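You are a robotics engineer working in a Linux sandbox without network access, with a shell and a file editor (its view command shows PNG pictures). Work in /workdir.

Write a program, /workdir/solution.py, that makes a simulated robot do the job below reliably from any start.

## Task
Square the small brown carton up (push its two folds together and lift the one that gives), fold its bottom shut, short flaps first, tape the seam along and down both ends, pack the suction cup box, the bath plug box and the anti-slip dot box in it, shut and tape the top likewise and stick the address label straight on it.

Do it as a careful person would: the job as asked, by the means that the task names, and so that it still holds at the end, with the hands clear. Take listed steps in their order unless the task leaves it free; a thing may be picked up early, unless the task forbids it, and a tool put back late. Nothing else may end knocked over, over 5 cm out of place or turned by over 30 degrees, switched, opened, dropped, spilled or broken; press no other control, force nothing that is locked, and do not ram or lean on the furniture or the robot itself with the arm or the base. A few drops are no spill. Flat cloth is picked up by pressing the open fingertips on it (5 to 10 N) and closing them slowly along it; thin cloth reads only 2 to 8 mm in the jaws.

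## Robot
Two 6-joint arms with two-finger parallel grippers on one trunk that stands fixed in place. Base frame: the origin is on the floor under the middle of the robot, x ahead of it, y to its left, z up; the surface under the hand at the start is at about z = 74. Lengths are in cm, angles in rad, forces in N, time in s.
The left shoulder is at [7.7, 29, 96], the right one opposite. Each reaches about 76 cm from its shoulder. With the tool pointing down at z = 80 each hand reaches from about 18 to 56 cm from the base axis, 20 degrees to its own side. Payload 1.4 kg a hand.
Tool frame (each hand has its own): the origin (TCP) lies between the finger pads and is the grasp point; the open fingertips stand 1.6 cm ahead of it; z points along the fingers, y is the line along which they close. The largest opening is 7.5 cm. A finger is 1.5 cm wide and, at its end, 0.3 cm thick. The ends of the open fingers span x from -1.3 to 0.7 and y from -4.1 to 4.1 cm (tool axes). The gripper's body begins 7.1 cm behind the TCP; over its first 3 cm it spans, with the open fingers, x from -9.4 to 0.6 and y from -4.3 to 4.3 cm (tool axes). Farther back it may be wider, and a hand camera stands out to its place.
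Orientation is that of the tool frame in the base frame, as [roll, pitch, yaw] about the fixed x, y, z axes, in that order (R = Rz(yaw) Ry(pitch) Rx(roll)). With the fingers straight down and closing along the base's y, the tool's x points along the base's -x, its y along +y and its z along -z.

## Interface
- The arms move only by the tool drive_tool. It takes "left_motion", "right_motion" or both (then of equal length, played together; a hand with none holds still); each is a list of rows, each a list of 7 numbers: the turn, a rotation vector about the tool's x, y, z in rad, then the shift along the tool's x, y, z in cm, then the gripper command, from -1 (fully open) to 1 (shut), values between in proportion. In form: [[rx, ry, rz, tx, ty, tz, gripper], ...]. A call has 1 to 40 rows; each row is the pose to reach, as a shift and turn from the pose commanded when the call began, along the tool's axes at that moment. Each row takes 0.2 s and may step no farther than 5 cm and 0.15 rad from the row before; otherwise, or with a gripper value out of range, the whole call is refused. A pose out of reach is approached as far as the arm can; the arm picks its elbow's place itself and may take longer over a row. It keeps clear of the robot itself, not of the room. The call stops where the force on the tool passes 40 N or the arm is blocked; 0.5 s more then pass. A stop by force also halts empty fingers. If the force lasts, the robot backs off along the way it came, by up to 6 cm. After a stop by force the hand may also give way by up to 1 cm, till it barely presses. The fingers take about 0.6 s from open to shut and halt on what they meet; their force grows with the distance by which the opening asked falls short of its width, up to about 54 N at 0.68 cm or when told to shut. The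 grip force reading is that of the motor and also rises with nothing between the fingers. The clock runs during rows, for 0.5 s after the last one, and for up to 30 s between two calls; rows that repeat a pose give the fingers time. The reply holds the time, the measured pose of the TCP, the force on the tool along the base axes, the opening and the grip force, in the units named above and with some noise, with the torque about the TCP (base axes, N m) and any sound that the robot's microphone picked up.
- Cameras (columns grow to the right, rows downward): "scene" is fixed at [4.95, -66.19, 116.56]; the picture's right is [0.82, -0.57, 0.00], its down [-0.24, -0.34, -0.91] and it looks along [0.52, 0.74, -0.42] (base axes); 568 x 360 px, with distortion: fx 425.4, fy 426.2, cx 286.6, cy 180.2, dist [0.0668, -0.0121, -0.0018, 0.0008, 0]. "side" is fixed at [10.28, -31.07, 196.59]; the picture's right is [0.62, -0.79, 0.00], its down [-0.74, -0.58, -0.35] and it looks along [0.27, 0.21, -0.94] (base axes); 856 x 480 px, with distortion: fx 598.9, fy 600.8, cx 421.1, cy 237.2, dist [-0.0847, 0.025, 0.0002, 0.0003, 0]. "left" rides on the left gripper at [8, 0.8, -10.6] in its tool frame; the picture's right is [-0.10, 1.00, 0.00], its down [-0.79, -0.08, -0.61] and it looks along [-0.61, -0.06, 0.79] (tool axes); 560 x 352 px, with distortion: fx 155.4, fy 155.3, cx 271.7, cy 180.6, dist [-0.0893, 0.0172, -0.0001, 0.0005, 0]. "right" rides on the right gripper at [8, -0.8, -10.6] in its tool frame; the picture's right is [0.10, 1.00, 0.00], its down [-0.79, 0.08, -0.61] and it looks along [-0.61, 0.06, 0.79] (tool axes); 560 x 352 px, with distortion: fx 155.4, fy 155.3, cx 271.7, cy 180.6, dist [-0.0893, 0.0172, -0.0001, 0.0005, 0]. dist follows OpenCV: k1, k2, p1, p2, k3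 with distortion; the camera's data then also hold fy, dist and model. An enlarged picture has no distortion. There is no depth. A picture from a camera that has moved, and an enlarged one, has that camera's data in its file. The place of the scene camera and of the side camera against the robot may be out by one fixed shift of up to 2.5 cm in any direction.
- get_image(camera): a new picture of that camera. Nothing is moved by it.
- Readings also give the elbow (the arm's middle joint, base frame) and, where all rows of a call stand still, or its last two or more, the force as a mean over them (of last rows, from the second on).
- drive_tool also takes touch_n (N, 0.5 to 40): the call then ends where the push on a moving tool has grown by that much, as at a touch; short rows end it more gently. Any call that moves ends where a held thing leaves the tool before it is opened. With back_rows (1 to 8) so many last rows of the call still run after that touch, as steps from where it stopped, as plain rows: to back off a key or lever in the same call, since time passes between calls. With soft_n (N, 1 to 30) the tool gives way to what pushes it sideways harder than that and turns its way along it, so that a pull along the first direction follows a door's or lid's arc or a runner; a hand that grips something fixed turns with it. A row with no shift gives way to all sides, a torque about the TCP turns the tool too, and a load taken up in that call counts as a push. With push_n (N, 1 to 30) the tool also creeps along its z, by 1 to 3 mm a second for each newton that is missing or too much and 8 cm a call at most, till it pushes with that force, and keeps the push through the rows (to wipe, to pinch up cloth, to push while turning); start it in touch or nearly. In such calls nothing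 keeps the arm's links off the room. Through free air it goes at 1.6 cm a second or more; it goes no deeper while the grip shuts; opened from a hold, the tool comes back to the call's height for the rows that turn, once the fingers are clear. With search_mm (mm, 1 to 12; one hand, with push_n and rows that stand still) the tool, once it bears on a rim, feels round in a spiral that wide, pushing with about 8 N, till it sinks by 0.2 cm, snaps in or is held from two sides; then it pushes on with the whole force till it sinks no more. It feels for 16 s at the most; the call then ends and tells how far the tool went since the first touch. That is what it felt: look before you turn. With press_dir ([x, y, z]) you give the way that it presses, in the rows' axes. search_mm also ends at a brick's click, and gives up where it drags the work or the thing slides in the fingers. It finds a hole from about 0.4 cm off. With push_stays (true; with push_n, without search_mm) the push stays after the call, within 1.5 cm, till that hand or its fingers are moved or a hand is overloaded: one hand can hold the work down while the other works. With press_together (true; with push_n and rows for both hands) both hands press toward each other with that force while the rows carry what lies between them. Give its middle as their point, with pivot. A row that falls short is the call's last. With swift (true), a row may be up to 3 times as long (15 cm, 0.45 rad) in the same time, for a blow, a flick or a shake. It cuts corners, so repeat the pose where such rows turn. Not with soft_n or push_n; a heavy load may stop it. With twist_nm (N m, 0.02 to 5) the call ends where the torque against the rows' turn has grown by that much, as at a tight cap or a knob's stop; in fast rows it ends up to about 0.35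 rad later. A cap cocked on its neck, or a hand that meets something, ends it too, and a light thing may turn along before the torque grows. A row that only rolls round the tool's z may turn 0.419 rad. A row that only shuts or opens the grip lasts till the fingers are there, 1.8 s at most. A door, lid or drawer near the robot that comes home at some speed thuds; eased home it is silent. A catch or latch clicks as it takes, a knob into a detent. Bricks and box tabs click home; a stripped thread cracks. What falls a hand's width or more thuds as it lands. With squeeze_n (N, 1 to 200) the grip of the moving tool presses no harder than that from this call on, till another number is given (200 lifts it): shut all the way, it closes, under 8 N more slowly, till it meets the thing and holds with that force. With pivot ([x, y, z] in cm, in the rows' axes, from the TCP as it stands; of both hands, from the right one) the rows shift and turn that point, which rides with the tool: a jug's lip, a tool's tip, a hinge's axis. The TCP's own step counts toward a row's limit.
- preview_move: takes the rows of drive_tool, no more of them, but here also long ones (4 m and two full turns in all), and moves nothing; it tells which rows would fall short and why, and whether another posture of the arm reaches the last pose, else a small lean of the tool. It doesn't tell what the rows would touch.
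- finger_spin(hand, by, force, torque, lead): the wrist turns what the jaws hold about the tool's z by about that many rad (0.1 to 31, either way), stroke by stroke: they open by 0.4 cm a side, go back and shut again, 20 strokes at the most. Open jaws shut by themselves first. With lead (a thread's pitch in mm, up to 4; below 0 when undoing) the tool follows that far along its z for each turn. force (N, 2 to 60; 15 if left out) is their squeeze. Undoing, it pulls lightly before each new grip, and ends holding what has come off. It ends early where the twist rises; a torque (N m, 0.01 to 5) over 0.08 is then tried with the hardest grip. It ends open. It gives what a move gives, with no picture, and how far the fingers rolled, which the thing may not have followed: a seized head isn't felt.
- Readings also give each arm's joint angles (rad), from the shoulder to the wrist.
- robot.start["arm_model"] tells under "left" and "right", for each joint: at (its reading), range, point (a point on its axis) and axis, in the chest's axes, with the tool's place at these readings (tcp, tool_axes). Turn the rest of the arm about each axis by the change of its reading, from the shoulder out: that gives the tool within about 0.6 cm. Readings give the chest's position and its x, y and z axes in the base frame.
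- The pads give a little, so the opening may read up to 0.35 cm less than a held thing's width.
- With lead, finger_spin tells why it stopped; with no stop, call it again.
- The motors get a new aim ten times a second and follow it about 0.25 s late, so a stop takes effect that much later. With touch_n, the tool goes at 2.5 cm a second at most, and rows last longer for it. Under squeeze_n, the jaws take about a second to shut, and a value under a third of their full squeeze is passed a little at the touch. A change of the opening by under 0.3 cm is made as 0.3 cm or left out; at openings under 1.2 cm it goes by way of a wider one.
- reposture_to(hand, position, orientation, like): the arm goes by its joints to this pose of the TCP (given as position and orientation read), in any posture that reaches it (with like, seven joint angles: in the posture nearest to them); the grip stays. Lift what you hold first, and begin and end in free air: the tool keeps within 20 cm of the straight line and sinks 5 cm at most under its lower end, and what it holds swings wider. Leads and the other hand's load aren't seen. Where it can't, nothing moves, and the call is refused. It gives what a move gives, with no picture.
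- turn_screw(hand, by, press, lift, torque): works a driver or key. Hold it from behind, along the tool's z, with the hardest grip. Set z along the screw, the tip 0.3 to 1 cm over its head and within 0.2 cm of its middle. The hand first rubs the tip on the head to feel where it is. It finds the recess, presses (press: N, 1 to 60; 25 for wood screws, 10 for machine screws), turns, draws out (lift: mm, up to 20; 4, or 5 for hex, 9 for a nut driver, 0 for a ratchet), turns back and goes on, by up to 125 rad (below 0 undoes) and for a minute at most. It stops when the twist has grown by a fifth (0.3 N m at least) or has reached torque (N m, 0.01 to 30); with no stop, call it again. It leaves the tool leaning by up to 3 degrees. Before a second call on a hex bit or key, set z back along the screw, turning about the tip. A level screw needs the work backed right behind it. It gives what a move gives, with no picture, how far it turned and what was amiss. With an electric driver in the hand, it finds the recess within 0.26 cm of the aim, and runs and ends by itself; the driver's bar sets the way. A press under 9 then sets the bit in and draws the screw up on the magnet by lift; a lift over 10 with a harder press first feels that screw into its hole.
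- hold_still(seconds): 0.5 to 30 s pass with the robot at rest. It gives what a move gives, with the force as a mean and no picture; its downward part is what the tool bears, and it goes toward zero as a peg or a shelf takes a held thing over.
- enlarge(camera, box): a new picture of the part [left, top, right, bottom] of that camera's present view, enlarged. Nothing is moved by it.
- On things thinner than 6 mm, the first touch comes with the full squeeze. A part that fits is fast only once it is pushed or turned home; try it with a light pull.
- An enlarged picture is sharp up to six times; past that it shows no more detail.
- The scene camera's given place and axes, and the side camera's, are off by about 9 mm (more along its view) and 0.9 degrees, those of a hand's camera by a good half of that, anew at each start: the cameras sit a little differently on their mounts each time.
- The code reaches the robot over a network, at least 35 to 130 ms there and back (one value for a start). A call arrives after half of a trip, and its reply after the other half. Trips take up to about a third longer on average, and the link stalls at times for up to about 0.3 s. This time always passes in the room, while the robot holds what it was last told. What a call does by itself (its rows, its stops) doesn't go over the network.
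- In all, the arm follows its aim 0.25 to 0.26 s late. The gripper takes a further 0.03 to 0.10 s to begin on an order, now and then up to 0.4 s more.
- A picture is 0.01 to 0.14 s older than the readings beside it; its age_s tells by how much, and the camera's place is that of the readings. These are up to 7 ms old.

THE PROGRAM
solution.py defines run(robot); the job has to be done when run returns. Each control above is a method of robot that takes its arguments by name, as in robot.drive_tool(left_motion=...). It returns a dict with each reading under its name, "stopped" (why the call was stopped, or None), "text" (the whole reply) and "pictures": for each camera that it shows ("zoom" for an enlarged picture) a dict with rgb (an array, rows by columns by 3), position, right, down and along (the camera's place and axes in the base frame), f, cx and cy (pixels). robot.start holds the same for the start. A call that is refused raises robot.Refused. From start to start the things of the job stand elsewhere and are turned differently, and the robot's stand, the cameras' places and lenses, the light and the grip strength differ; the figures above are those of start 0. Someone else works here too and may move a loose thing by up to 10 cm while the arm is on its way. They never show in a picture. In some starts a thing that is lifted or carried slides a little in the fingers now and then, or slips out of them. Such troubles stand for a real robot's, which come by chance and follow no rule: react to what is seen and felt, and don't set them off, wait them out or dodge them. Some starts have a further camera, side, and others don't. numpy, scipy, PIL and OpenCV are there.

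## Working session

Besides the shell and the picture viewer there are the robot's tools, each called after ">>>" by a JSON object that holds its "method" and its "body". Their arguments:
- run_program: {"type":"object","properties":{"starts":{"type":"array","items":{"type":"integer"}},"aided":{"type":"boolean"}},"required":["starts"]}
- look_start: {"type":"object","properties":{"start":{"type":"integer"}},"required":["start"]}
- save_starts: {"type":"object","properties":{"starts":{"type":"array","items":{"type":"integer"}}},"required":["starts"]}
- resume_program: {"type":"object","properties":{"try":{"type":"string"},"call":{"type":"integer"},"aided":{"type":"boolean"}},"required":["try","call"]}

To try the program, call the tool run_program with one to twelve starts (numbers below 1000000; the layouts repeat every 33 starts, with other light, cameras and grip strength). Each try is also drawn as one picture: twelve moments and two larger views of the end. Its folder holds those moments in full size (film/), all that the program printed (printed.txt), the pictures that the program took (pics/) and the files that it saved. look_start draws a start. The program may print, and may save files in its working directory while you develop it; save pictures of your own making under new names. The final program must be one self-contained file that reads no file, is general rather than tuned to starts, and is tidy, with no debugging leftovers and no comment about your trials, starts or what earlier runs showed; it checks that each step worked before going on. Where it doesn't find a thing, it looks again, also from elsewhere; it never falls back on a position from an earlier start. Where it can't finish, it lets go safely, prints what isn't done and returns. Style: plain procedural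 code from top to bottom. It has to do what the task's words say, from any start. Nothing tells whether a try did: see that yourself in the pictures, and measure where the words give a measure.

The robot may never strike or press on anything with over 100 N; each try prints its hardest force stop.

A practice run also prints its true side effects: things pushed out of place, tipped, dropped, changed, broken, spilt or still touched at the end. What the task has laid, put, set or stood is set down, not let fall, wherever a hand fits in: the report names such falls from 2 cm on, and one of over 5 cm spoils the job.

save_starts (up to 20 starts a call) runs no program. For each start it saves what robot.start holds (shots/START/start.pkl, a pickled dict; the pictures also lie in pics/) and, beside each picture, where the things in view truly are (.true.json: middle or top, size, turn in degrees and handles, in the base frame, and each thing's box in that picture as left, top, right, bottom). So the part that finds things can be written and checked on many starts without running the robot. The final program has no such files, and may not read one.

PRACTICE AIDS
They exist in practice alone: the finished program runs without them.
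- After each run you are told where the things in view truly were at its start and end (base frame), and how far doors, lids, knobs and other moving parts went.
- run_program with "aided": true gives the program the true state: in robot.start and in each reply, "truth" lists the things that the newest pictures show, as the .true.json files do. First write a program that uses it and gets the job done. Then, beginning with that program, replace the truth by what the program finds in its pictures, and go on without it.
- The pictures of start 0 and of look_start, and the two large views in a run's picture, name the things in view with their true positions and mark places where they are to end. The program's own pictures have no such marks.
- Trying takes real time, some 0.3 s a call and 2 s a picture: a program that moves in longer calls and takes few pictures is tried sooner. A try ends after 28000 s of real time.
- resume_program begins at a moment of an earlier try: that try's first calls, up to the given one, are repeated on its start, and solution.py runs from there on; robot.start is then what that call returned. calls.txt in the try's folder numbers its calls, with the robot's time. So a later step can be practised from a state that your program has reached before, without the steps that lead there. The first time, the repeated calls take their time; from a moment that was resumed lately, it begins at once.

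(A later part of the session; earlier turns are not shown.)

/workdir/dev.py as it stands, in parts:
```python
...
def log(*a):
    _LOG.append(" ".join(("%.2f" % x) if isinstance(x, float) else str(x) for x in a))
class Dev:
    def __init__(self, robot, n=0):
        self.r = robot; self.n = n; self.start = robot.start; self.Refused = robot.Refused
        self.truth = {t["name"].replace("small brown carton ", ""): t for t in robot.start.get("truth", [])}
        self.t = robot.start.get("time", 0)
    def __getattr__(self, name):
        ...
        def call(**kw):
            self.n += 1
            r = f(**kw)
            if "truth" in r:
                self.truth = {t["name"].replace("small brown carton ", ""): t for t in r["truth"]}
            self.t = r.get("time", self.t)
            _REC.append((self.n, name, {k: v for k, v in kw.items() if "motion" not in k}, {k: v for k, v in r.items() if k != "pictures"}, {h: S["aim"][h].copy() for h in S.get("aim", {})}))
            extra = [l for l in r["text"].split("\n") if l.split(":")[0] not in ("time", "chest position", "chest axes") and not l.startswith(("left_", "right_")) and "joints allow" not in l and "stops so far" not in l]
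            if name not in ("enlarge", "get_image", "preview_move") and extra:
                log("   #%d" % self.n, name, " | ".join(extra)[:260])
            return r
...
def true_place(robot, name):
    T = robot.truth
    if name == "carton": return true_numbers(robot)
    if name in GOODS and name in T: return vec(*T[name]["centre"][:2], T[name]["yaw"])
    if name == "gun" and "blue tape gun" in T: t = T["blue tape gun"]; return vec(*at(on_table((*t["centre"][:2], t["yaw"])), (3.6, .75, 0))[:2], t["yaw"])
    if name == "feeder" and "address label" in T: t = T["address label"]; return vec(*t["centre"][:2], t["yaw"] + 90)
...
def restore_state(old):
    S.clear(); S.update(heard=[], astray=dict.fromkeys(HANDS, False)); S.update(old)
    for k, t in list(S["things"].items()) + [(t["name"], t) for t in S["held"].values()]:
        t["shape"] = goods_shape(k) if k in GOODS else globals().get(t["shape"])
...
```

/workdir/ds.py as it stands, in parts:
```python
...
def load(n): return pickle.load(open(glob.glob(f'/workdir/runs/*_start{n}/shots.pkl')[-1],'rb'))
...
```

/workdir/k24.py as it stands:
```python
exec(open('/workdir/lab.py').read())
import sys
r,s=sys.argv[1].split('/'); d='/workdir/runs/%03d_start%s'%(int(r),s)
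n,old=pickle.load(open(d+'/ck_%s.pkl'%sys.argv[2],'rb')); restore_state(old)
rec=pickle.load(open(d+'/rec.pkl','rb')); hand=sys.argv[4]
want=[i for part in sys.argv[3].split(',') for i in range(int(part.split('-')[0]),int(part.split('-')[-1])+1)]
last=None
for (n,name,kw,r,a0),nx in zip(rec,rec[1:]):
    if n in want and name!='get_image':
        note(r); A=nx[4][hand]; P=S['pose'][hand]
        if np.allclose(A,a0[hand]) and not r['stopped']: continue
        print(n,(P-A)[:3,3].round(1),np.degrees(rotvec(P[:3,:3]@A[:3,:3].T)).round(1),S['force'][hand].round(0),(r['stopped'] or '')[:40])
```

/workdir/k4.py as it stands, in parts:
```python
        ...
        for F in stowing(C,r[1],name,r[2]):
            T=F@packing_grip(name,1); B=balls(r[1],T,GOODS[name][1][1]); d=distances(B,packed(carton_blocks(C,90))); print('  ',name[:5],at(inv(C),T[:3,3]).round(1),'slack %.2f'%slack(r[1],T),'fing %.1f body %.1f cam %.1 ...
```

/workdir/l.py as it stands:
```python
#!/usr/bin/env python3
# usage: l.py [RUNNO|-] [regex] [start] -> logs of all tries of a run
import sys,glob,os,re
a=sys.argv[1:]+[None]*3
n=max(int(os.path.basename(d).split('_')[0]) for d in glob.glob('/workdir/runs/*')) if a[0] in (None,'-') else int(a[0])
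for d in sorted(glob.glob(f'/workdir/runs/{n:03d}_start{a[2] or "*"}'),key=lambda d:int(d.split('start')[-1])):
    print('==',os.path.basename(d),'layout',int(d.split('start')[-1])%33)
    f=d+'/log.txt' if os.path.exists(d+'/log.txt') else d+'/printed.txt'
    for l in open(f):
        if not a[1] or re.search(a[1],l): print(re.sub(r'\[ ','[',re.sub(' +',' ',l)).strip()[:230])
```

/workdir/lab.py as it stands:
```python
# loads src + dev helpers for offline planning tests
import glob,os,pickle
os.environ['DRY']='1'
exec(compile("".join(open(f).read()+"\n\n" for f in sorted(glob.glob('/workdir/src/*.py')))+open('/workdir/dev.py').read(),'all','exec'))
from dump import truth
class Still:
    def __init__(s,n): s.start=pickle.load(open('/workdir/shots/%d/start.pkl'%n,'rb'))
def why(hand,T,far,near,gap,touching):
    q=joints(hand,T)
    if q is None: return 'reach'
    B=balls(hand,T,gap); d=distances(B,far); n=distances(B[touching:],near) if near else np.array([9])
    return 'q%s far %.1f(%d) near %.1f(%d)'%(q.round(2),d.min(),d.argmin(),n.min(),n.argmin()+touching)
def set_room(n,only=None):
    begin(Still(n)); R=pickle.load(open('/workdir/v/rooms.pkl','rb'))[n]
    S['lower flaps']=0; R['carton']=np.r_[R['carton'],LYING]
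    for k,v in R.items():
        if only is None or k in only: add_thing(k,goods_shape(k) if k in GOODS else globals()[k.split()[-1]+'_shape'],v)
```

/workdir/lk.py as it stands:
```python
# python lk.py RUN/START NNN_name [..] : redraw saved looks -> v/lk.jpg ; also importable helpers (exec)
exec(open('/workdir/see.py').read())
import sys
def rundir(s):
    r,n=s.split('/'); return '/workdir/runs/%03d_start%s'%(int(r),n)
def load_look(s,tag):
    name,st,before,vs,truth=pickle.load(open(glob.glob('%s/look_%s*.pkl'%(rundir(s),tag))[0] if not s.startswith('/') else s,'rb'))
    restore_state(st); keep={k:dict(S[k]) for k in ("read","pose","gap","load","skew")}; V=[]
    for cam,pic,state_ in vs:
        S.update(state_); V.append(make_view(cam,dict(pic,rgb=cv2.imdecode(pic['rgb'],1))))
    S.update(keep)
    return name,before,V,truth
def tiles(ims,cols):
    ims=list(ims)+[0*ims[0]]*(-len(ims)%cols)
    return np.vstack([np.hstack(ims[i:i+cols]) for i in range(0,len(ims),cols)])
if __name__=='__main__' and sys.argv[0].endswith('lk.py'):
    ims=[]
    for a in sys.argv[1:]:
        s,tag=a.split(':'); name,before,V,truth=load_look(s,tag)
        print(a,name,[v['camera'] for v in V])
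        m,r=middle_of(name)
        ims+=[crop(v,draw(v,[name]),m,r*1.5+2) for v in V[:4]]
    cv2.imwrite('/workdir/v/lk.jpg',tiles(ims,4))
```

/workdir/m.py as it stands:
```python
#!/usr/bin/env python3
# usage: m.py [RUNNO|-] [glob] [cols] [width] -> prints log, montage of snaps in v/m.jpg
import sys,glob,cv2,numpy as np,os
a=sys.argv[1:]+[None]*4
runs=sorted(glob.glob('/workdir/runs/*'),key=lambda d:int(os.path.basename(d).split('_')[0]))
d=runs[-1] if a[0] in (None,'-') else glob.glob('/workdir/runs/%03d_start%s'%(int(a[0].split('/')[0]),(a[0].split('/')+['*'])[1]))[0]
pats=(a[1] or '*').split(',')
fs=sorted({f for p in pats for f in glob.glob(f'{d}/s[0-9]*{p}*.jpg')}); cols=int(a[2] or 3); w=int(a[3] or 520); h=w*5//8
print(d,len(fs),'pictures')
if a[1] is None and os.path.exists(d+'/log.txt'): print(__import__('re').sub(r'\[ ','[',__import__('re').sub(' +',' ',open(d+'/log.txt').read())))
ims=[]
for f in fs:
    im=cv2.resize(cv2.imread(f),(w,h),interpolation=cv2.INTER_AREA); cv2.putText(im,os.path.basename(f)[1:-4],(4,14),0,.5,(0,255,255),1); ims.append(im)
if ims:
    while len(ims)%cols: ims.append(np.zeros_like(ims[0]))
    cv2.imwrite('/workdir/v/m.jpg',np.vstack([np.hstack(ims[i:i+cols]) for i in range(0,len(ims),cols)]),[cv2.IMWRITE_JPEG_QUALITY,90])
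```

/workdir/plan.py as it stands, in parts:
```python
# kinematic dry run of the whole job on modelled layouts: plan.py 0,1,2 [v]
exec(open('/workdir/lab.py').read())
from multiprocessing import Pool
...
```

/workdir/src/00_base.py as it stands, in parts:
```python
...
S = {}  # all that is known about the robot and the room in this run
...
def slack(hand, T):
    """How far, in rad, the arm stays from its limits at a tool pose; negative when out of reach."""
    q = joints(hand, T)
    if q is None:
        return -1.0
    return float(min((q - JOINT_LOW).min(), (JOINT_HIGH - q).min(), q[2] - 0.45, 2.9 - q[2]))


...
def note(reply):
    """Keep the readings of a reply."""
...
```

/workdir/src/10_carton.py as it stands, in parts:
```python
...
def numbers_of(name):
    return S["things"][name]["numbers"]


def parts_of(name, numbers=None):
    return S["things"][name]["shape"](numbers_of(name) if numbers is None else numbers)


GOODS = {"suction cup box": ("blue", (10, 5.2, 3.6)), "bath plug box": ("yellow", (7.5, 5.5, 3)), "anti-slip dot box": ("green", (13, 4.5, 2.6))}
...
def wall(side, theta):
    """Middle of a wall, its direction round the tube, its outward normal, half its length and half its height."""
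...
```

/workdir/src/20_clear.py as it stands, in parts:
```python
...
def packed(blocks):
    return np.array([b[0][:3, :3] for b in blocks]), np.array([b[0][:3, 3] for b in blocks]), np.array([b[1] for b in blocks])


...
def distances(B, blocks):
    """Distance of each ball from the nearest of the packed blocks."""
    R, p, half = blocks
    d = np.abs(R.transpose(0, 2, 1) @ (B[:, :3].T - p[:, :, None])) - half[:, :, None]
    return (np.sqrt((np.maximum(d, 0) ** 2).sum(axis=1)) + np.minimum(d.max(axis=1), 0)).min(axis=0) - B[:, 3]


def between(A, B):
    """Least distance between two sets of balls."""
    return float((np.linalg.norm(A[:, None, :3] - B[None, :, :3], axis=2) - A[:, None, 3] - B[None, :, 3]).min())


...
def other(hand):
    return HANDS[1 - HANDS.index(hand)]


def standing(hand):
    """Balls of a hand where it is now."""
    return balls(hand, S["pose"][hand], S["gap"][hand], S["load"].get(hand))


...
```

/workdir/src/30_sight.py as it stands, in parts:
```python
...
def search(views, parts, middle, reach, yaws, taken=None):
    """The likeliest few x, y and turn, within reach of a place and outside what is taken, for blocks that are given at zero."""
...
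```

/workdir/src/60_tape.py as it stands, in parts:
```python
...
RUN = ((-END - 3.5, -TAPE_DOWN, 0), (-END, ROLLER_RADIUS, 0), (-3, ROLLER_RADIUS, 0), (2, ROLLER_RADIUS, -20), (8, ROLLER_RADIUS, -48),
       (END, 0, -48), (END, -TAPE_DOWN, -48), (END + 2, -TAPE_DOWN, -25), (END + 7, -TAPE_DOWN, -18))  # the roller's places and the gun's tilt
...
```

```bash
cd /workdir && ./l.py 73 "NO SIDE|stopped|leant|! moved|renew|out of reach" | cut -c1-110 | uniq -c -f1 | awk '{$1=$1};1' | head -60; ./l.py 73 "see bath|gripped|! shift|FAILED" 212 | tail -22 | cut -c1-130
```

```text
1 == 073_start209 layout 11
1 ! moved suction cup box [52.68 -0.61 33.03]
1 #76 drive_tool right hand out of reach, approached as far as the arm can: row 12 (row 12: the arm would meet t
1 #152 drive_tool stopped in row 8 (right hand): the held thing left the tool; the commanded pose is now the mea
1 #543 drive_tool stopped in row 9 (right hand): the held thing left the tool; the commanded pose is now the mea
1 == 073_start212 layout 14
1 #107 drive_tool stopped in row 8 (right hand): the held thing left the tool; the commanded pose is now the mea
1 #108 drive_tool stopped in row 1 (right hand): the held thing left the tool; the commanded pose is now the mea
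1 #135 drive_tool stopped in row 5 (right hand): the held thing left the tool; the commanded pose is now the mea
1 == 073_start217 layout 19
1 #89 drive_tool stopped in row 8 (right hand): the held thing left the tool; the commanded pose is now the meas
1 #90 drive_tool stopped in row 1 (right hand): the held thing left the tool; the commanded pose is now the meas
1 #117 drive_tool stopped in row 5 (right hand): the held thing left the tool; the commanded pose is now the mea
1 #291 drive_tool the right forearm leant on something, up to 7 N
1 #292 drive_tool the right forearm leant on something, up to 6 N
1 #449 drive_tool stopped in row 3 (right hand): the force on the tool passed its limit at 43 N (the readings ar
1 #453 drive_tool stopped in row 2 (right hand): the force on the tool passed its limit at 50 N (the readings ar
1 #454 drive_tool stopped in row 11 (right hand): the force on the tool passed its limit at 44 N (the readings a
1 #455 drive_tool stopped in row 10 (right hand): the force on the tool passed its limit at 42 N (the readings a
1 #456 drive_tool stopped in row 12 (right hand): the force on the tool passed its limit at 45 N (the readings a
1 #457 drive_tool stopped in row 10 (right hand): the force on the tool passed its limit at 45 N (the readings a
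1 #458 drive_tool stopped in row 10 (right hand): the force on the tool passed its limit at 52 N (the readings a
1 #459 drive_tool stopped in row 12 (right hand): the force on the tool passed its limit at 49 N (the readings a
1 #460 drive_tool stopped in row 12 (right hand): the force on the tool passed its limit at 46 N (the readings a
1 #461 drive_tool stopped in row 9 (right hand): the force on the tool passed its limit at 53 N (the readings ar
1 #469 drive_tool stopped in row 2 (right hand): the force on the tool passed its limit at 49 N (the readings ar
1 #508 drive_tool stopped in row 3 (right hand): the force on the tool passed its limit at 40 N (the readings ar
1 #509 drive_tool stopped in row 13 (right hand): the force on the tool passed its limit at 44 N (the readings a
2 #510 drive_tool stopped in row 12 (right hand): the force on the tool passed its limit at 43 N (the readings a
1 #512 drive_tool stopped in row 11 (right hand): the force on the tool passed its limit at 47 N (the readings a
1 #513 drive_tool stopped in row 11 (right hand): the force on the tool passed its limit at 43 N (the readings a
1 #514 drive_tool stopped in row 12 (right hand): the force on the tool passed its limit at 43 N (the readings a
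1 #515 drive_tool stopped in row 12 (right hand): the force on the tool passed its limit at 46 N (the readings a
1 #516 drive_tool stopped in row 13 (right hand): the force on the tool passed its limit at 48 N (the readings a
1 #517 drive_tool stopped in row 12 (right hand): the force on the tool passed its limit at 47 N (the readings a
2 #518 drive_tool stopped in row 14 (right hand): the force on the tool passed its limit at 45 N (the readings a
1 #520 drive_tool stopped in row 14 (right hand): the force on the tool passed its limit at 44 N (the readings a
1 #521 drive_tool stopped in row 13 (right hand): the force on the tool passed its limit at 44 N (the readings a
1 #672 drive_tool stopped in row 3 (right hand): the force on the tool passed its limit at 42 N (the readings ar
1 #673 drive_tool stopped in row 11 (right hand): the force on the tool passed its limit at 46 N (the readings a
1 #674 drive_tool stopped in row 11 (right hand): the force on the tool passed its limit at 47 N (the readings a
1 #675 drive_tool stopped in row 12 (right hand): the force on the tool passed its limit at 43 N (the readings a
4 #676 drive_tool stopped in row 10 (right hand): the force on the tool passed its limit at 44 N (the readings a
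1 #680 drive_tool stopped in row 8 (right hand): the force on the tool passed its limit at 44 N (the readings ar
1 #681 drive_tool stopped in row 9 (right hand): the force on the tool passed its limit at 44 N (the readings ar
1 #682 drive_tool stopped in row 9 (right hand): the force on the tool passed its limit at 45 N (the readings ar
1 #683 drive_tool stopped in row 9 (right hand): the force on the tool passed its limit at 44 N (the readings ar
1 #684 drive_tool stopped in row 8 (right hand): the force on the tool passed its limit at 46 N (the readings ar
1 #685 drive_tool stopped in row 8 (right hand): the force on the tool passed its limit at 45 N (the readings ar
1 #686 drive_tool stopped in row 9 (right hand): the force on the tool passed its limit at 46 N (the readings ar
1 #687 drive_tool stopped in row 9 (right hand): the force on the tool passed its limit at 43 N (the readings ar
1 #688 drive_tool stopped in row 10 (right hand): the force on the tool passed its limit at 46 N (the readings a
1 #689 drive_tool stopped in row 9 (right hand): the force on the tool passed its limit at 48 N (the readings ar
1 #690 drive_tool stopped in row 9 (right hand): the force on the tool passed its limit at 42 N (the readings ar
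1 #691 drive_tool stopped in row 11 (right hand): the force on the tool passed its limit at 44 N (the readings a
1 #692 drive_tool stopped in row 10 (right hand): the force on the tool passed its limit at 45 N (the readings a
1 #693 drive_tool stopped in row 12 (right hand): the force on the tool passed its limit at 44 N (the readings a
1 #694 drive_tool stopped in row 11 (right hand): the force on the tool passed its limit at 42 N (the readings a
1 #695 drive_tool stopped in row 13 (right hand): the force on the tool passed its limit at 44 N (the readings a
1 == 073_start219 layout 21
#168 t321 gripped R p[47. -62.5 76.1] e[-0.2 -0. -0.2] a0.2 F[-2 1 -1] g2.2
#213 see bath pl [57.3 3.9] [119.] err [0.2 0. ] [-1] s100 n9 d0.27
! shift bath plug box left spare 0.0 bonus -1.5 [57. 4. 120.] [62. 23. 120.]
#219 see bath pl [57.2 3.9] [120.] err [0.1 -0. ] [0] s71 n24 d0.24
#228 t438 gripped L p[58.3 2.7 78.4] e[0.6 -1. 2.8] a2.8 F[-2 0 7] g0.0
!! FAILED turn the carton over the fingers missed the bath plug box
#237 see bath pl [60. 4.7] [122.] err [0.2 -0. ] [0] s100 n17 d0.16
#239 see bath pl [60. 4.6] [122.] err [0.2 -0.1] [0] s100 n41 d0.14
! shift bath plug box left spare 0.1 bonus -2.3 [60. 5. 122.] [65. 20. 120.]
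#244 see bath pl [59.9 4.6] [122.] err [0.1 -0.1] [0] s100 n22 d0.24
#253 t492 gripped L p[61. 6. 82.1] e[0. 1.4 6.4] a7.3 F[-10 0 18] g0.3
!! FAILED turn the carton over the fingers missed the bath plug box
#262 see bath pl [60. 4.7] [123.] err [0.2 0. ] [1] s94 n17 d0.16
! shift bath plug box left spare 0.1 bonus -2.3 [60. 5. 122.] [65. 20. 120.]
#269 see bath pl [59.9 4.6] [122.] err [0.1 -0.1] [0] s100 n22 d0.24
#278 t551 gripped L p[61.1 5.9 82.1] e[0.2 1.4 6.4] a7.7 F[-8 0 17] g0.6
!! FAILED turn the carton over the fingers missed the bath plug box
#287 see bath pl [60. 4.7] [122.] err [0.2 0. ] [0] s100 n18 d0.15
! shift bath plug box left spare 0.1 bonus -2.3 [60. 5. 122.] [65. 20. 120.]
#294 see bath pl [59.9 4.6] [123.] err [0.1 -0.1] [1] s95 n20 d0.25
#303 t609 gripped L p[61.1 5.9 82. ] e[0.2 1.2 6.4] a7.0 F[-8 -1 19] g0.5
!! FAILED turn the carton over the fingers missed the bath plug box
```

```bash
cd /workdir && export OMP_NUM_THREADS=1 && python k24.py 73/212 s5 214-229,240-254 left; ls runs/073_start212/ | grep look_2[1-4]; python lk.py 73/212:219_bath; grep -c "NO SIDE" runs/073*/log.txt | tr '\n' ' '
```

```text
214 [0.  0.1 0.3] [-0.1 -0.8 -0.3] [-1. -0.  1.] 
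216 [-0.1  0.   0.3] [ 0.2  0.1 -0.3] [-4.  3. -1.] 
220 [-0.2 -0.1 -0.1] [0.2 0.3 0.1] [1. 0. 1.] 
223 [ 0.3 -0.3  0.3] [-0.6 -0.7  0. ] [ 1. -0.  1.] 
224 [ 0.1 -0.2  0.2] [-0.1 -0.3 -0. ] [-5.  3.  1.] 
225 [-0.3  0.1  1.6] [0.2 0.3 0.1] [-5.  2.  6.] 
226 [-0.6  0.2  2. ] [0.5 0.6 0.1] [-7.  2.  5.] 
227 [-0.9  0.3  2.5] [0.7 1.3 0.1] [-13.   4.   9.] 
240 [ 0.1 -0.3  0.3] [-0.2 -0.4 -0.2] [-5.  3. -1.] 
245 [-0.2  0.1 -0.5] [0.2 0.5 0.2] [ 4. -2. -0.] 
248 [-0.  -0.1  0.1] [-0.1 -0.3 -0.1] [-5.  5.  1.] 
249 [ 0.  -0.   0.9] [ 0.  -0.3  0.3] [-5.  2.  2.] 
250 [-1.8  0.1  4.1] [2.8 1.9 0.5] [-16.   3.  13.] 
251 [-2.2  0.1  4.6] [3.3 2.4 0.5] [-17.   2.  15.] 
252 [-2.6  0.1  5.1] [4.  2.8 0.6] [-18.   3.  17.] 
look_213_bath.pkl
look_213_cart.pkl
look_215_bath.pkl
look_219_bath.pkl
look_221_bath.pkl
look_237_bath.pkl
look_237_cart.pkl
look_239_bath.pkl
look_244_bath.pkl
look_246_bath.pkl
73/212:219_bath bath plug box ['scene', 'left', 'side']
runs/073_start209/log.txt:0 runs/073_start212/log.txt:0 runs/073_start217/log.txt:0 runs/073_start219/log.txt:1 runs/073_start220/log.txt:0 runs/073_start222/log.txt:1 runs/073_start223/log.txt:0 runs/073_start224/log.txt:0 runs/073_start225/log.txt:1 runs/073_start226/log.txt:0 runs/073_start228/log.txt:0 runs/073_start229/log.txt:0 
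```

View /workdir/v/lk.jpg

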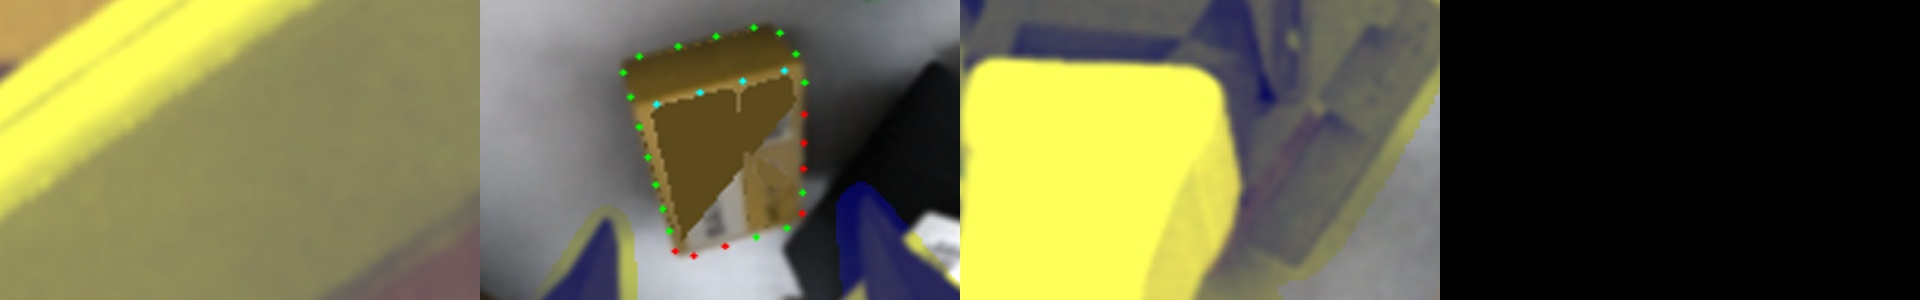

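```bash
cd /workdir && export OMP_NUM_THREADS=1 && sed -n 1,22p src/70_label.py; cat > k25.py <<'E'
# usage: k25.py RUN/START CK calls hand : nearest things of the model
exec(open('/workdir/lab.py').read())
r,s=sys.argv[1].split('/'); d='/workdir/runs/%03d_start%s'%(int(r),s)
n,old=pickle.load(open(d+'/ck_%s.pkl'%sys.argv[2],'rb')); restore_state(old)
rec=pickle.load(open(d+'/rec.pkl','rb')); hand=sys.argv[4]
want=[i for part in sys.argv[3].split(',') for i in range(int(part.split('-')[0]),int(part.split('-')[-1])+1)]
class Rb: truth={}
rb=Rb()
print('feeder',numbers_of('feeder'))
for n,name,kw,r,a0 in rec:
    if 'truth' in r: rb.truth={t["name"].replace("small brown carton ", ""): t for t in r["truth"]}
    if n in want and name!='get_image':
        note(r); B=standing(hand); o=[]
        for k in S['things']:
            if k in GOODS or k in ('carton','gun'):
                p=true_place(rb,k)
                if p is not None: numbers_of(k)[:]=p
            dd=distances(B,packed(parts_of(k))); o.append((round(float(dd.min()),1),k[:6],int(dd.argmin())))
        o.append((round(between(B,standing(other(hand))),1),'arm',0))
        print(n,S['pose'][hand][:3,3].round(1),'z',S['pose'][hand][:3,2].round(2),'x',S['pose'][hand][:3,0].round(2),'F',S['force'][hand].round(),sorted(o)[:3],'slack %.2f'%slack(hand,S['pose'][hand]))
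E
python k25.py 73/212 s5 224-228,249-253 left
```

```text
# ---------------------------------------------------------------- the label
# The label's frame: origin in its middle, x from its free end into the feeder, z out of its printed face.

LABEL_LONG, LABEL_WIDE, FEEDER_HIGH = 10.0, 6.0, 7.5
LABEL_HELD = 1.4  # so much of its end lies between the fingers


def feeder_shape(numbers):
    L = on_table(numbers, FEEDER_HIGH)
    return [block(L @ frame(None, (0, 0, 0.02)), (LABEL_LONG, LABEL_WIDE, 0.04), "white"), block(L @ frame(None, (3.77, 0, -FEEDER_HIGH / 2)), (10.6, 11.7, FEEDER_HIGH), "dark")]


def label_grip(sign, lean, swing, straight=False):
    """Tool pose on the label's end, which it bends by `lean` until the label is free and lies straight."""
    z = vec(cos(swing), sin(swing), 0)
    return frame(turn((0, 1, 0), 0 if straight else lean), (LABEL_HELD - LABEL_LONG / 2, 0, 0)) @ tool((0, 0, 0), z, sign * cross(UP, z), TIP)


def laying(P, key, rise):
    """The left hand while the label's far end is at its place P and the label rises to the fingers at an angle."""
    start = vec(LABEL_HELD - LABEL_LONG / 2, 0, 0)
    lifted = vec(LABEL_LONG / 2, 0, 0) + (LABEL_LONG - LABEL_HELD) * vec(-cos(rise), 0, sin(rise))
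feeder [66.37  3.23 -5.56]
224 [55.9  4.1 80.6] z [ 0.35 -0.1  -0.93] x [-0.43  0.87 -0.25] F [-5.  3.  1.] [(1.5, 'feeder', 6), (1.7, 'bath p', 3), (3.1, 'carton', 15)] slack 0.43
225 [56.9  3.9 78.2] z [ 0.34 -0.09 -0.94] x [-0.43  0.87 -0.25] F [-5.  2.  6.] [(0.5, 'bath p', 3), (0.6, 'feeder', 8), (1.6, 'table', 3)] slack 0.31
226 [56.8  4.  78.2] z [ 0.34 -0.09 -0.94] x [-0.43  0.87 -0.24] F [-7.  2.  5.] [(0.5, 'bath p', 3), (0.6, 'feeder', 8), (1.6, 'table', 3)] slack 0.29
227 [56.8  4.  78.1] z [ 0.33 -0.09 -0.94] x [-0.44  0.87 -0.23] F [-13.   4.   9.] [(0.4, 'feeder', 8), (0.6, 'bath p', 3), (1.6, 'table', 3)] slack 0.25
228 [58.3  2.7 78.4] z [ 0.38 -0.12 -0.92] x [-0.41  0.87 -0.28] F [-2. -0.  7.] [(-0.2, 'bath p', 3), (1.6, 'feeder', 8), (2.8, 'table', 3)] slack 0.22
249 [58.1  4.6 81. ] z [ 0.49  0.   -0.87] x [-0.42  0.87 -0.24] F [-5.  2.  2.] [(-0.2, 'feeder', 0), (1.7, 'bath p', 3), (3.8, 'table', 3)] slack 0.45
250 [58.2  4.7 80.7] z [ 0.45  0.05 -0.89] x [-0.43  0.88 -0.18] F [-16.   3.  13.] [(0.1, 'feeder', 0), (1.5, 'bath p', 3), (3.6, 'table', 3)] slack 0.25
251 [58.3  4.7 80.7] z [ 0.45  0.05 -0.89] x [-0.44  0.88 -0.17] F [-17.   2.  15.] [(0.1, 'feeder', 0), (1.4, 'bath p', 3), (3.6, 'table', 3)] slack 0.19
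252 [58.3  4.7 80.7] z [ 0.44  0.06 -0.9 ] x [-0.44  0.89 -0.15] F [-18.   3.  17.] [(0.1, 'feeder', 0), (1.4, 'bath p', 3), (3.6, 'table', 3)] slack 0.12
253 [61.   6.  82.1] z [ 0.53  0.11 -0.84] x [-0.43  0.89 -0.16] F [-10.  -0.  18.] [(0.1, 'feeder', 0), (3.5, 'bath p', 3), (6.1, 'anti-s', 3)] slack 0.10
```

```bash
cd /workdir && export OMP_NUM_THREADS=1 && for s in 219 226; do ./l.py 73 "see bath|! shift bath|==== [56]" $s | cut -c1-110 | head -16; done; ls runs/073_start226 | grep bath | tr '\n' ' '
```

```text
== 073_start219 layout 21
#22 see bath pl [33.4 31.7] [39.] err [0.3 0.1] [0] s77 n125 d0.28
! ==== 5 turn the carton over t495 ck s5 call 241
! ==== 6 pack the bath plug box t531 ck s6 call 254
#254 see bath pl [33.5 31.9] [41.] err [0.4 0.3] [2] s90 n10 d0.70
! shift bath plug box left spare 2.0 bonus -0.2 [33. 32. 39.] [50. 5. 330.]
#288 see bath pl [49.9 5. ] [-30.] err [0.2 -0.3] [-1] s100 n24 d0.23
#295 see bath pl [50. 5.5] [-28.] err [0.3 0.2] [1] s95 n21 d0.22
#295 see bath pl [50. 5.5] [-28.] err [0.3 0.2] [1] s95 n21 d0.22
#295 see bath pl [50. 5.5] [-28.] err [0.3 0.2] [1] s95 n21 d0.22
#295 see bath pl [50. 5.5] [-28.] err [0.3 0.2] [1] s95 n21 d0.22
#295 see bath pl [50. 5.5] [-28.] err [0.3 0.2] [1] s95 n21 d0.22
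#302 see bath pl [50. 6.] [-17.] err [0.3 0.7] [12] s90 n20 d0.57
#311 see bath pl [49.9 5.7] [-29.] err [0.2 0.4] [0] s100 n20 d0.22
#311 see bath pl [49.9 5.7] [-29.] err [0.2 0.4] [0] s100 n20 d0.22
#311 see bath pl [49.8 5.7] [-29.] err [0.1 0.4] [0] s100 n20 d0.23
== 073_start226 layout 28
#23 see bath pl [49.5 9. ] [81.] err [-0. 0.1] [0] s71 n280 d0.25
! ==== 5 turn the carton over t561 ck s5 call 283
#283 see bath pl [49.4 9.5] [78.] err [-0. -0.1] [0] s52 n25 d0.31
! shift bath plug box left spare 0.1 bonus -0.5 [49. 10. 78.] [56. 29. 240.]
#289 see bath pl [49.4 9.8] [78.] err [0. 0.2] [0] s73 n22 d0.22
! ==== 6 pack the bath plug box t660 ck s6 call 321
#321 see bath pl [55.8 28.9] [-121.] err [-0.2 0. ] [-1] s33 n18 d0.26
#323 see bath pl [56. 29.] [-114.] err [0. 0.1] [6] s54 n39 d0.22
! shift bath plug box left spare 2.0 bonus -0.2 [56. 29. -114.] [44. 8. 150.]
#347 see bath pl [55.9 29.4] [-121.] err [-0.1 0.5] [-1] s100 n24 d0.23
#349 see bath pl [55.9 29.4] [-121.] err [-0.1 0.5] [-1] s85 n48 d0.18
#365 see bath pl [43.7 8.2] [150.] err [0.1 -0. ] [-1] s83 n24 d0.23
#373 see bath pl [43.5 8.4] [151.] err [-0.1 0.2] [0] s96 n23 d0.22
#373 see bath pl [43.5 8.4] [151.] err [-0.1 0.2] [0] s96 n23 d0.21
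#373 see bath pl [43.5 8.4] [151.] err [-0.1 0.2] [0] s96 n23 d0.21
look_283_bath.pkl look_285_bath.pkl look_289_bath.pkl look_291_bath.pkl look_306_bath.pkl look_321_bath.pkl look_323_bath.pkl look_347_bath.pkl look_349_bath.pkl look_365_bath.pkl look_367_bath.pkl look_373_bath.pkl look_381_bath.pkl look_383_bath.pkl look_392_bath.pkl look_400_bath.pkl look_402_bath.pkl look_411_bath.pkl look_419_bath.pkl look_421_bath.pkl look_430_bath.pkl 
```

```bash
cd /workdir && export OMP_NUM_THREADS=1 && ./l.py 73 "lowered|boxes" | grep -v "^==.*\(212\|219\|226\)" | awk '/^==/{print; next} /lowered/{printf "%s ", $0; next} {print}' | sed 's/boxes//; s/lowered/L/' | cut -c1-130
```

```text
== 073_start209 layout 11
L [-0.53 -0.13 -0.54]  bath [2.9 -6.6 -2.1] 2
 bath [3.7 -6.8 -2.8] 4
L [-0.49 -0.19 -0.46]  suct [-2. -0.1 -2.3] -17 bath [3.6 -6.9 -2.9] 4
 suct [-4.7 -0.8 -2.7] -2 bath [3.7 -6.8 -3. ] 3
 suct [-4.7 -0.8 -2.7] -2 bath [3.7 -6.8 -3. ] 3
L [-0.48 -0.1 -0.31]  suct [-4.7 -0.8 -2.7] -2 bath [3.7 -6.9 -3. ] 3 anti [2.7 4.5 -2.6] -1
 suct [-4.7 -0.8 -2.7] -2 bath [3.7 -6.9 -3. ] 3 anti [3.7 4.2 -3.2] -1
== 073_start217 layout 19
L [0.64 -0.24 0.46]  bath [4. 6.2 -1.5] -2
 bath [4. 6.4 -2.9] -5
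L [0.07 -0.1 0.98]  suct [-1.7 -0.5 -1. ] -13 bath [4.2 6.4 -3.1] -6
L [-0.22 -0.04 0.56]  suct [-1.9 -0.3 -1. ] -14 bath [4.1 6.4 -3. ] -6
 suct [-4.2 1.3 -2.8] 2 bath [4.2 6.4 -3. ] -6
 suct [-4.2 1.3 -2.8] 2 bath [4.2 6.4 -3. ] -6
L [-0.13 -0.35 0.54]  suct [-4.2 1.3 -2.8] 2 bath [4.3 6.4 -2.9] -6 anti [2.3 3.2 0.4] 7
 suct [-4.2 1.3 -2.8] 2 bath [4.4 6.5 -3. ] -5 anti [2.9 3.4 -0.2] 9
== 073_start220 layout 22
L [-0.52 -0.08 -0.68]  bath [2.8 -6.7 -2.1] 0
 bath [3.5 -6.9 -2.9] 1
L [-0.53 -0.16 -0.63]  suct [-2. -0.1 -2.3] -17 bath [3.5 -6.9 -2.9] 1
 suct [-4.4 -0.9 -2.7] -1 bath [3.5 -6.9 -3. ] 1
 suct [-4.4 -0.9 -2.7] -1 bath [3.5 -6.9 -3. ] 1
L [-0.8 -0.15 -0.52]  suct [-4.4 -1. -2.7] -1 bath [3.5 -7. -3. ] 1 anti [2.2 4.4 -2.3] -0
 suct [-4.4 -0.9 -2.7] -1 bath [3.5 -7. -3. ] 1 anti [3.2 4.3 -3.2] 1
== 073_start222 layout 24
L [0.01 0. 0.15]  bath [3.2 -7. -1.8] -0
 bath [3.8 -6.8 -2.8] 6
L [-0.28 -0.16 -0. ]  suct [-1.9 -0.3 -2.2] -15 bath [3.8 -6.8 -2.8] 6
 suct [-4.9 -0.9 -2.5] -0 bath [3.9 -6.8 -2.9] 6
 suct [-4.9 -0.9 -2.5] -0 bath [3.9 -6.8 -2.9] 6
L [-0.66 -0.29 -0.62]  suct [-5. -0.8 -2.6] -0 bath [3.9 -6.8 -2.9] 6 anti [2.5 4.3 -2.6] -1
 suct [-4.9 -0.9 -2.6] -0 bath [4. -6.8 -2.9] 6 anti [3.3 4. -3.2] 1
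== 073_start223 layout 25
L [-0.03 0.34 0.17]  bath [3.6 -6.8 -1.8] -0
 bath [3.9 -6.7 -2.8] 5
L [-0.22 -0.2 0.32]  suct [-1.9 -0.4 -1.8] -16 bath [4. -6.7 -2.9] 5
 suct [-4.9 -1. -2.6] 0 bath [4. -6.6 -2.9] 4
 suct [-4.9 -1. -2.6] 0 bath [4. -6.6 -2.9] 4
L [-0.72 -0.22 -0.66]  suct [-4.9 -1. -2.6] 0 bath [4. -6.6 -3. ] 4 anti [2.6 4.5 -2.6] -2
 suct [-4.9 -1. -2.7] 0 bath [4. -6.6 -3. ] 4 anti [3.7 4.3 -3.2] -1
== 073_start224 layout 26
L [-0.13 0.05 -0.03]  bath [3.6 -6.8 -2. ] 0
 bath [4. -6.9 -2.9] 4
L [-0.33 -0.1 -0.22]  suct [-2.1 0. -2.3] -15 bath [4.1 -6.9 -2.9] 5
 suct [-4.8 -0.9 -2.6] 2 bath [4.2 -6.8 -3. ] 4
 suct [-4.8 -0.9 -2.6] 2 bath [4.2 -6.8 -3. ] 4
L [-0.85 -0.33 -0.65]  suct [-4.8 -0.9 -2.7] 2 bath [4.2 -6.8 -3. ] 4 anti [2.3 4.5 -2.7] 0
 suct [-4.8 -0.9 -2.7] 2 bath [4.2 -6.8 -3. ] 4 anti [3.1 4.4 -3.2] 1
== 073_start225 layout 27
L [-0.23 0. -0.29]  bath [3.1 -6.6 -2.1] 1
 bath [3.9 -6.8 -2.9] 5
L [-0.31 -0.12 -0.29]  suct [-1.8 -0.1 -2.3] -16 bath [3.8 -6.8 -3. ] 5
 suct [-4.9 -0.6 -2.7] -0 bath [3.9 -6.7 -3. ] 5
 suct [-4.9 -0.6 -2.7] -0 bath [3.9 -6.7 -3. ] 5
L [-0.74 -0.41 -0.59]  suct [-4.9 -0.7 -2.7] -0 bath [3.9 -6.8 -3. ] 5 anti [2.1 4.5 -2.7] -0
 suct [-4.9 -0.7 -2.7] -0 bath [3.9 -6.8 -3. ] 5 anti [3.5 4.1 -3.2] -0
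== 073_start228 layout 30
L [-0.21 -0.13 -0.06]  bath [3.5 -7. -2.2] 2
 bath [3.9 -6.9 -2.9] 4
L [-0.4 -0.07 0.41]  suct [-1.9 -0.1 -1.8] -16 bath [3.9 -6.9 -2.9] 4
 suct [-4.8 -0.2 -2.7] -0 bath [3.9 -6.9 -3. ] 5
 suct [-4.8 -0.2 -2.7] -0 bath [3.9 -6.9 -3. ] 5
L [-0.55 -0.26 -0.46]  suct [-4.9 -0.3 -2.7] -0 bath [3.9 -6.9 -3.1] 5 anti [2.7 4.3 -2.6] -0
 suct [-4.9 -0.3 -2.7] -0 bath [3.9 -6.9 -3. ] 5 anti [3.7 4.1 -3.2] -0
== 073_start229 layout 31
L [-0.36 -0.06 -0.31]  bath [3.4 -6.9 -2.1] 1
 bath [4.1 -7. -2.9] 4
L [-0.18 -0.19 0.06]  suct [-1.9 -0.4 -2.1] -15 bath [4. -7. -2.9] 3
 suct [-4.6 -1.1 -2.7] 1 bath [4. -6.9 -3. ] 4
 suct [-4.6 -1.1 -2.7] 1 bath [4. -6.9 -3. ] 4
L [-0.61 -0.03 -0.3 ]  suct [-4.6 -1.1 -2.7] 1 bath [4. -6.9 -3. ] 4 anti [2.9 4.4 -2.7] -0
 suct [-4.6 -1.1 -2.7] 1 bath [4. -6.9 -3. ] 4 anti [3.6 4.2 -3.2] 1
```

```bash
cd /workdir && for s in 223 224 226; do grep -B3 -A2 "passed its limit" runs/073_start$s/log.txt | sed 's/  */ /g; s/\[ /[/g' | cut -c1-130; echo; done; grep -B3 -A2 "passed its limit" runs/071_start169/log.txt | sed 's/  */ /g; s/\[ /[/g' | cut -c1-130; grep -h "leant\|out of reach\|renew" runs/073*/log.txt | sed -E 's/^ +#[0-9]+ drive_tool //' | cut -c1-120 | sort | uniq -c
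```

```text
#43 see carton [40.4 -8.3] [-9. 47. -1. 1. 1. 4. -90.] err [0.1 -0.1] [0 -1 -1 1 1 4] s91 n198 d0.09 [82, 32]
! bend 1.50 (-1, 5) (-1, 15)
 hook 102 wall 95 | 0 0 0 -0 | [41.4 -1.7 82. ] yaw -9 tip 90
 #48 drive_tool stopped in row 1 (right hand): the force on the tool passed its limit at 40 N (the readings are from after the sto
 hook 142 wall 135 | 0 1 1 -0 | [41.7 0.6 80.6] yaw -10 tip 91
#56 see carton [41. -4.2] [-8. 90. -0. -1. -0. 3. -90.] err [-0.1 -0.2] [1 0 0 -2 -1 3] s79 n270 d0.09 [73, 39]

 flap 48: 38 52 91 89 lag [0.3 0.7] F [8.1 7.7] [-0.9 -1.3]
 flap 60: 59 49 91 89 lag [0.6 1. ] F [8.1 9.4] [0. -0.2]
 flap 60: 63 49 91 89 lag [0.5 0.8] F [7.4 10.8] [0. -0.2]
 #454 drive_tool stopped in row 3 (right hand): the force on the tool passed its limit at 48 N (the readings are from after the st
 flap 72: 64 46 89 89 lag [1.4 2.5] F [9.2 15.5] [0.4 0.2]
 flap 72: 72 90 90 90 lag [0.3 2. ] F [8.5 12.3] [-0.3 -0.3]

 push (45, -3) span 37.07 wall 51 | 0 0 0 -0 | [48.3 -18.3 80.2] yaw 3 tip 90
#54 see carton [48.4 -18.3] [4. 50. -3. -2. 1. 1. -90.] err [0. -0.] [0 -1 -3 -2 1 1] s88 n252 d0.09 [81, 29]
! bend 1.24 (-1, 15) (1, 15)
 #58 drive_tool stopped in row 19 (right hand): the force on the tool passed its limit at 40 N (the readings are from after the st
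 hook 102 wall 101 | 0 0 0 -0 | [47.9 -11.3 81.8] yaw 5 tip 90
 hook 142 wall 135 | -1 2 3 -0 | LOW ? 0 10 -0 [47.6 -8.4 79.8] yaw 1 tip 92

#324 see suction [38. 23.4] [35.] err [-0. 0.5] [0] s63 n60 d0.31
! shift suction cup box left spare 2.0 bonus -0.8 [38. 23. 35.] [35. -25. 330.]
#337 t678 gripped L p[37.8 23.4 76.8] e[-1.3 0.6 0.1] a3.6 F[-1 0 2] g5.2
 #343 drive_tool stopped in row 1 (left hand): the force on the tool passed its limit at 40 N (the readings are from after the sto
#357 t714 gripped R p[33.9 -24.9 77.3] e[-0. -0.9 -0.3] a2.4 F[-1 0 0] g5.2
#362 see in hand [0. 0.4] [-0. 0.2 0. -0. ] s70 n27 d1.98
      1 left hand out of reach, approached as far as the arm can: row 7 (row 7: the arm would meet the other arm; short by 0.9 c
      1 right hand out of reach, approached as far as the arm can: row 12 (row 12: the arm would meet the robot's body; short by
      3 the right forearm leant on something, up to 6 N
      1 the right forearm leant on something, up to 7 N
```

```bash
cd /workdir && cat > k26.py <<'E'
# taping sounds summary
import sys,glob,re
for run in sys.argv[1].split(','):
  for f in sorted(glob.glob('/workdir/runs/%03d_*/log.txt'%int(run))):
    out=None; snd=''
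    for l in open(f):
        l=re.sub(r'\[ ','[',re.sub(' +',' ',l))
        if 'straddle at' in l:
            if out: print(out)
            out=f.split('/')[-2][9:]+':'; first=True
        if out is None: continue
        if 'heard' in l: snd=l.split('heard:')[1]
        m=re.search(r'roll \[(\S+) (\S+) (\S+).*-> \[(\S+) (\S+) ([^\] ]+) ?\] (\S+)',l)
        if m:
            if m[1]=='-12.5' and first: out+=' wall(%s,%s,%s)'%(m[4],m[6],m[7]); first=False
            if 'snap' in snd: out+=' SNAP%d@(%s,%s,%s)'%(snd.count('snap'),m[4],m[6],m[7])
            snd=''
        if 'shows tape' in l: out+=l.strip().replace('shows tape',' ok'); print(out); out=None
        elif 'FAILED tape' in l: out+=' FAIL '+l.strip()[24:]; print(out); out=None
E
python k26.py 71,73
```

```text
168: wall(-11.8,-5.2,2) SNAP1@(19.4,6.,-10) ok [1.]
168: wall(-12.1,-4.8,1) SNAP1@(12.7,-5.1,-48) SNAP1@(19.4,6.1,-10) ok [0.98]
169: wall(-11.9,-5.5,1) SNAP1@(-2.2,1.3,1) SNAP1@(19.6,5.1,-10) FAIL m the tape does not hold the seam
169: wall(-11.9,-5.3,1) SNAP1@(19.5,8.6,-11) ok [1.]
169: wall(-12.,-4.8,1) SNAP1@(19.7,6.2,-10) ok [1. 0.87]
171: wall(-12.2,-4.9,0) SNAP1@(19.5,5.8,-11) ok [0.25 1. ]
171: wall(-12.2,-4.7,0) SNAP1@(12.2,-5.,-49) SNAP1@(19.6,6.2,-10) ok [0.3 0.76]
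172: wall(-12.2,-5.,1) SNAP1@(19.5,6.,-10) ok [0.48 0.94 0.87]
172: wall(-11.2,-5.2,2) FAIL he tape does not catch
172: wall(-12.1,-4.9,-0) FAIL he tape does not catch
172: FAIL he long flaps do not shut
173: wall(-11.9,-4.9,1) SNAP1@(19.2,6.1,-10) ok [1. 0.89]
173: wall(-12.1,-5.,1) SNAP2@(-12.1,-5.,1) SNAP1@(-12.5,-1.7,0) SNAP1@(12.3,-5.,-48) SNAP1@(19.5,6.1,-10) FAIL he tape does not hold the seam
173: wall(-12.2,-4.8,1) SNAP1@(19.3,-5.4,-18) ok [1. 0.79]
177: wall(-12.,-5.,1) SNAP1@(19.6,6.1,-10) ok [1. 0.]
179: wall(-11.8,-4.9,1) SNAP1@(19.4,6.1,-10) ok [0.81]
183: FAIL m the gun slipped from the fingers
183: wall(-9.,-5.1,5) SNAP1@(5.2,-0.,-51) FAIL m the tape does not hold the seam
209: wall(-12.5,-4.9,1) SNAP1@(-1.3,0.8,3) SNAP1@(19.4,6.1,-10) FAIL m the tape does not hold the seam
209: wall(-12.3,-4.8,1) SNAP1@(19.4,6.,-10) ok [0.02 0.88 1. ]
209: wall(-12.7,-4.7,-0) SNAP1@(-0.8,0.8,4) SNAP1@(19.6,6.1,-10) FAIL he tape does not hold the seam
209: wall(-12.5,-4.7,-0) SNAP1@(19.4,6.,-10) ok [0.11 0.77 1. ]
212: wall(-12.,-4.6,1) SNAP1@(19.2,6.3,-10) ok [0.8 0.23]
217: wall(-12.1,-5.,1) SNAP1@(19.4,5.8,-10) ok [0. 0.58 0.47]
219: wall(-11.4,-4.9,2) SNAP1@(-1.4,1.1,3) SNAP1@(19.5,6.1,-10) FAIL m the tape does not hold the seam
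219: wall(-11.4,-4.9,2) SNAP1@(19.5,6.,-10) ok [0.86 0.87]
220: wall(-12.,-5.,1) SNAP1@(19.4,6.1,-10) ok [0. 1. 1.]
220: wall(-12.2,-5.,0) SNAP1@(-12.2,-5.,0) SNAP1@(19.5,6.1,-10) ok [0. 0.75 1. ]
222: wall(-11.7,-5.1,2) SNAP1@(19.6,5.8,-10) ok [1. 0.82]
222: wall(-12.,-4.8,0) SNAP1@(19.5,6.1,-10) ok [1. 0.93]
223: wall(-11.9,-4.8,1) SNAP1@(19.8,6.1,-10) ok [0. 1. 1.]
223: wall(-11.9,-4.8,1) SNAP1@(19.6,6.2,-10) ok [0. 1.]
224: wall(-12.2,-5.,1) SNAP1@(19.5,6.2,-10) ok [0.09 0.96 0.75]
224: wall(-12.2,-4.7,0) SNAP1@(19.6,6.2,-10) ok [0.25 1. 0.8 ]
225: wall(-12.,-4.9,1) SNAP1@(19.4,5.9,-10) ok [1. 1.]
225: wall(-12.2,-4.8,0) SNAP1@(19.5,6.1,-10) ok [1. 0.8]
226: wall(-12.1,-4.9,1) SNAP1@(-1.2,1.3,3) SNAP1@(7.8,1.5,-48) FAIL m the tape does not hold the seam
226: wall(-12.,-4.8,1) SNAP1@(19.6,6.,-10) ok [1. 0.]
228: wall(-11.9,-5.,1) SNAP1@(19.5,6.,-10) ok [0.81 0.37]
228: wall(-11.8,-4.8,1) SNAP1@(-11.8,-4.8,1) SNAP1@(19.4,6.3,-10) ok [0.86 0.1 ]
229: wall(-11.8,-4.9,1) SNAP1@(19.5,6.,-10) ok [0. 0.98 1. ]
229: wall(-11.8,-4.8,1) SNAP1@(-11.8,-4.8,1) SNAP1@(19.6,6.,-10) ok [0. 0.65 1. ]
```

```bash
cd /workdir && ls v | head -50 | tr '\n' ' '; ls runs/*/s*gun*.jpg 2>/dev/null | head -20 | tr '\n' ' '; ./m.py 73/209 top 2 800
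```

```text
camposes_135.pkl camposes_142.pkl camposes_145.pkl camposes_146.pkl camposes_147.pkl camposes_149.pkl camposes_169.pkl camposes_171.pkl camposes_172.pkl camposes_173.pkl camposes_177.pkl camposes_179.pkl camposes_183.pkl cams33.pkl cams34.pkl cams36.pkl cams40.pkl cams42.pkl cams44.pkl cams45.pkl cams47.pkl cams49.pkl cams59.pkl feas.pkl kin.pkl last_build.pkl lk.jpg m.jpg m2.jpg offs.pkl plan.txt plan_all.txt rooms.pkl side0.png side1.png side2.png side3.png top0.jpg top1.jpg /workdir/runs/073_start209 4 pictures
```

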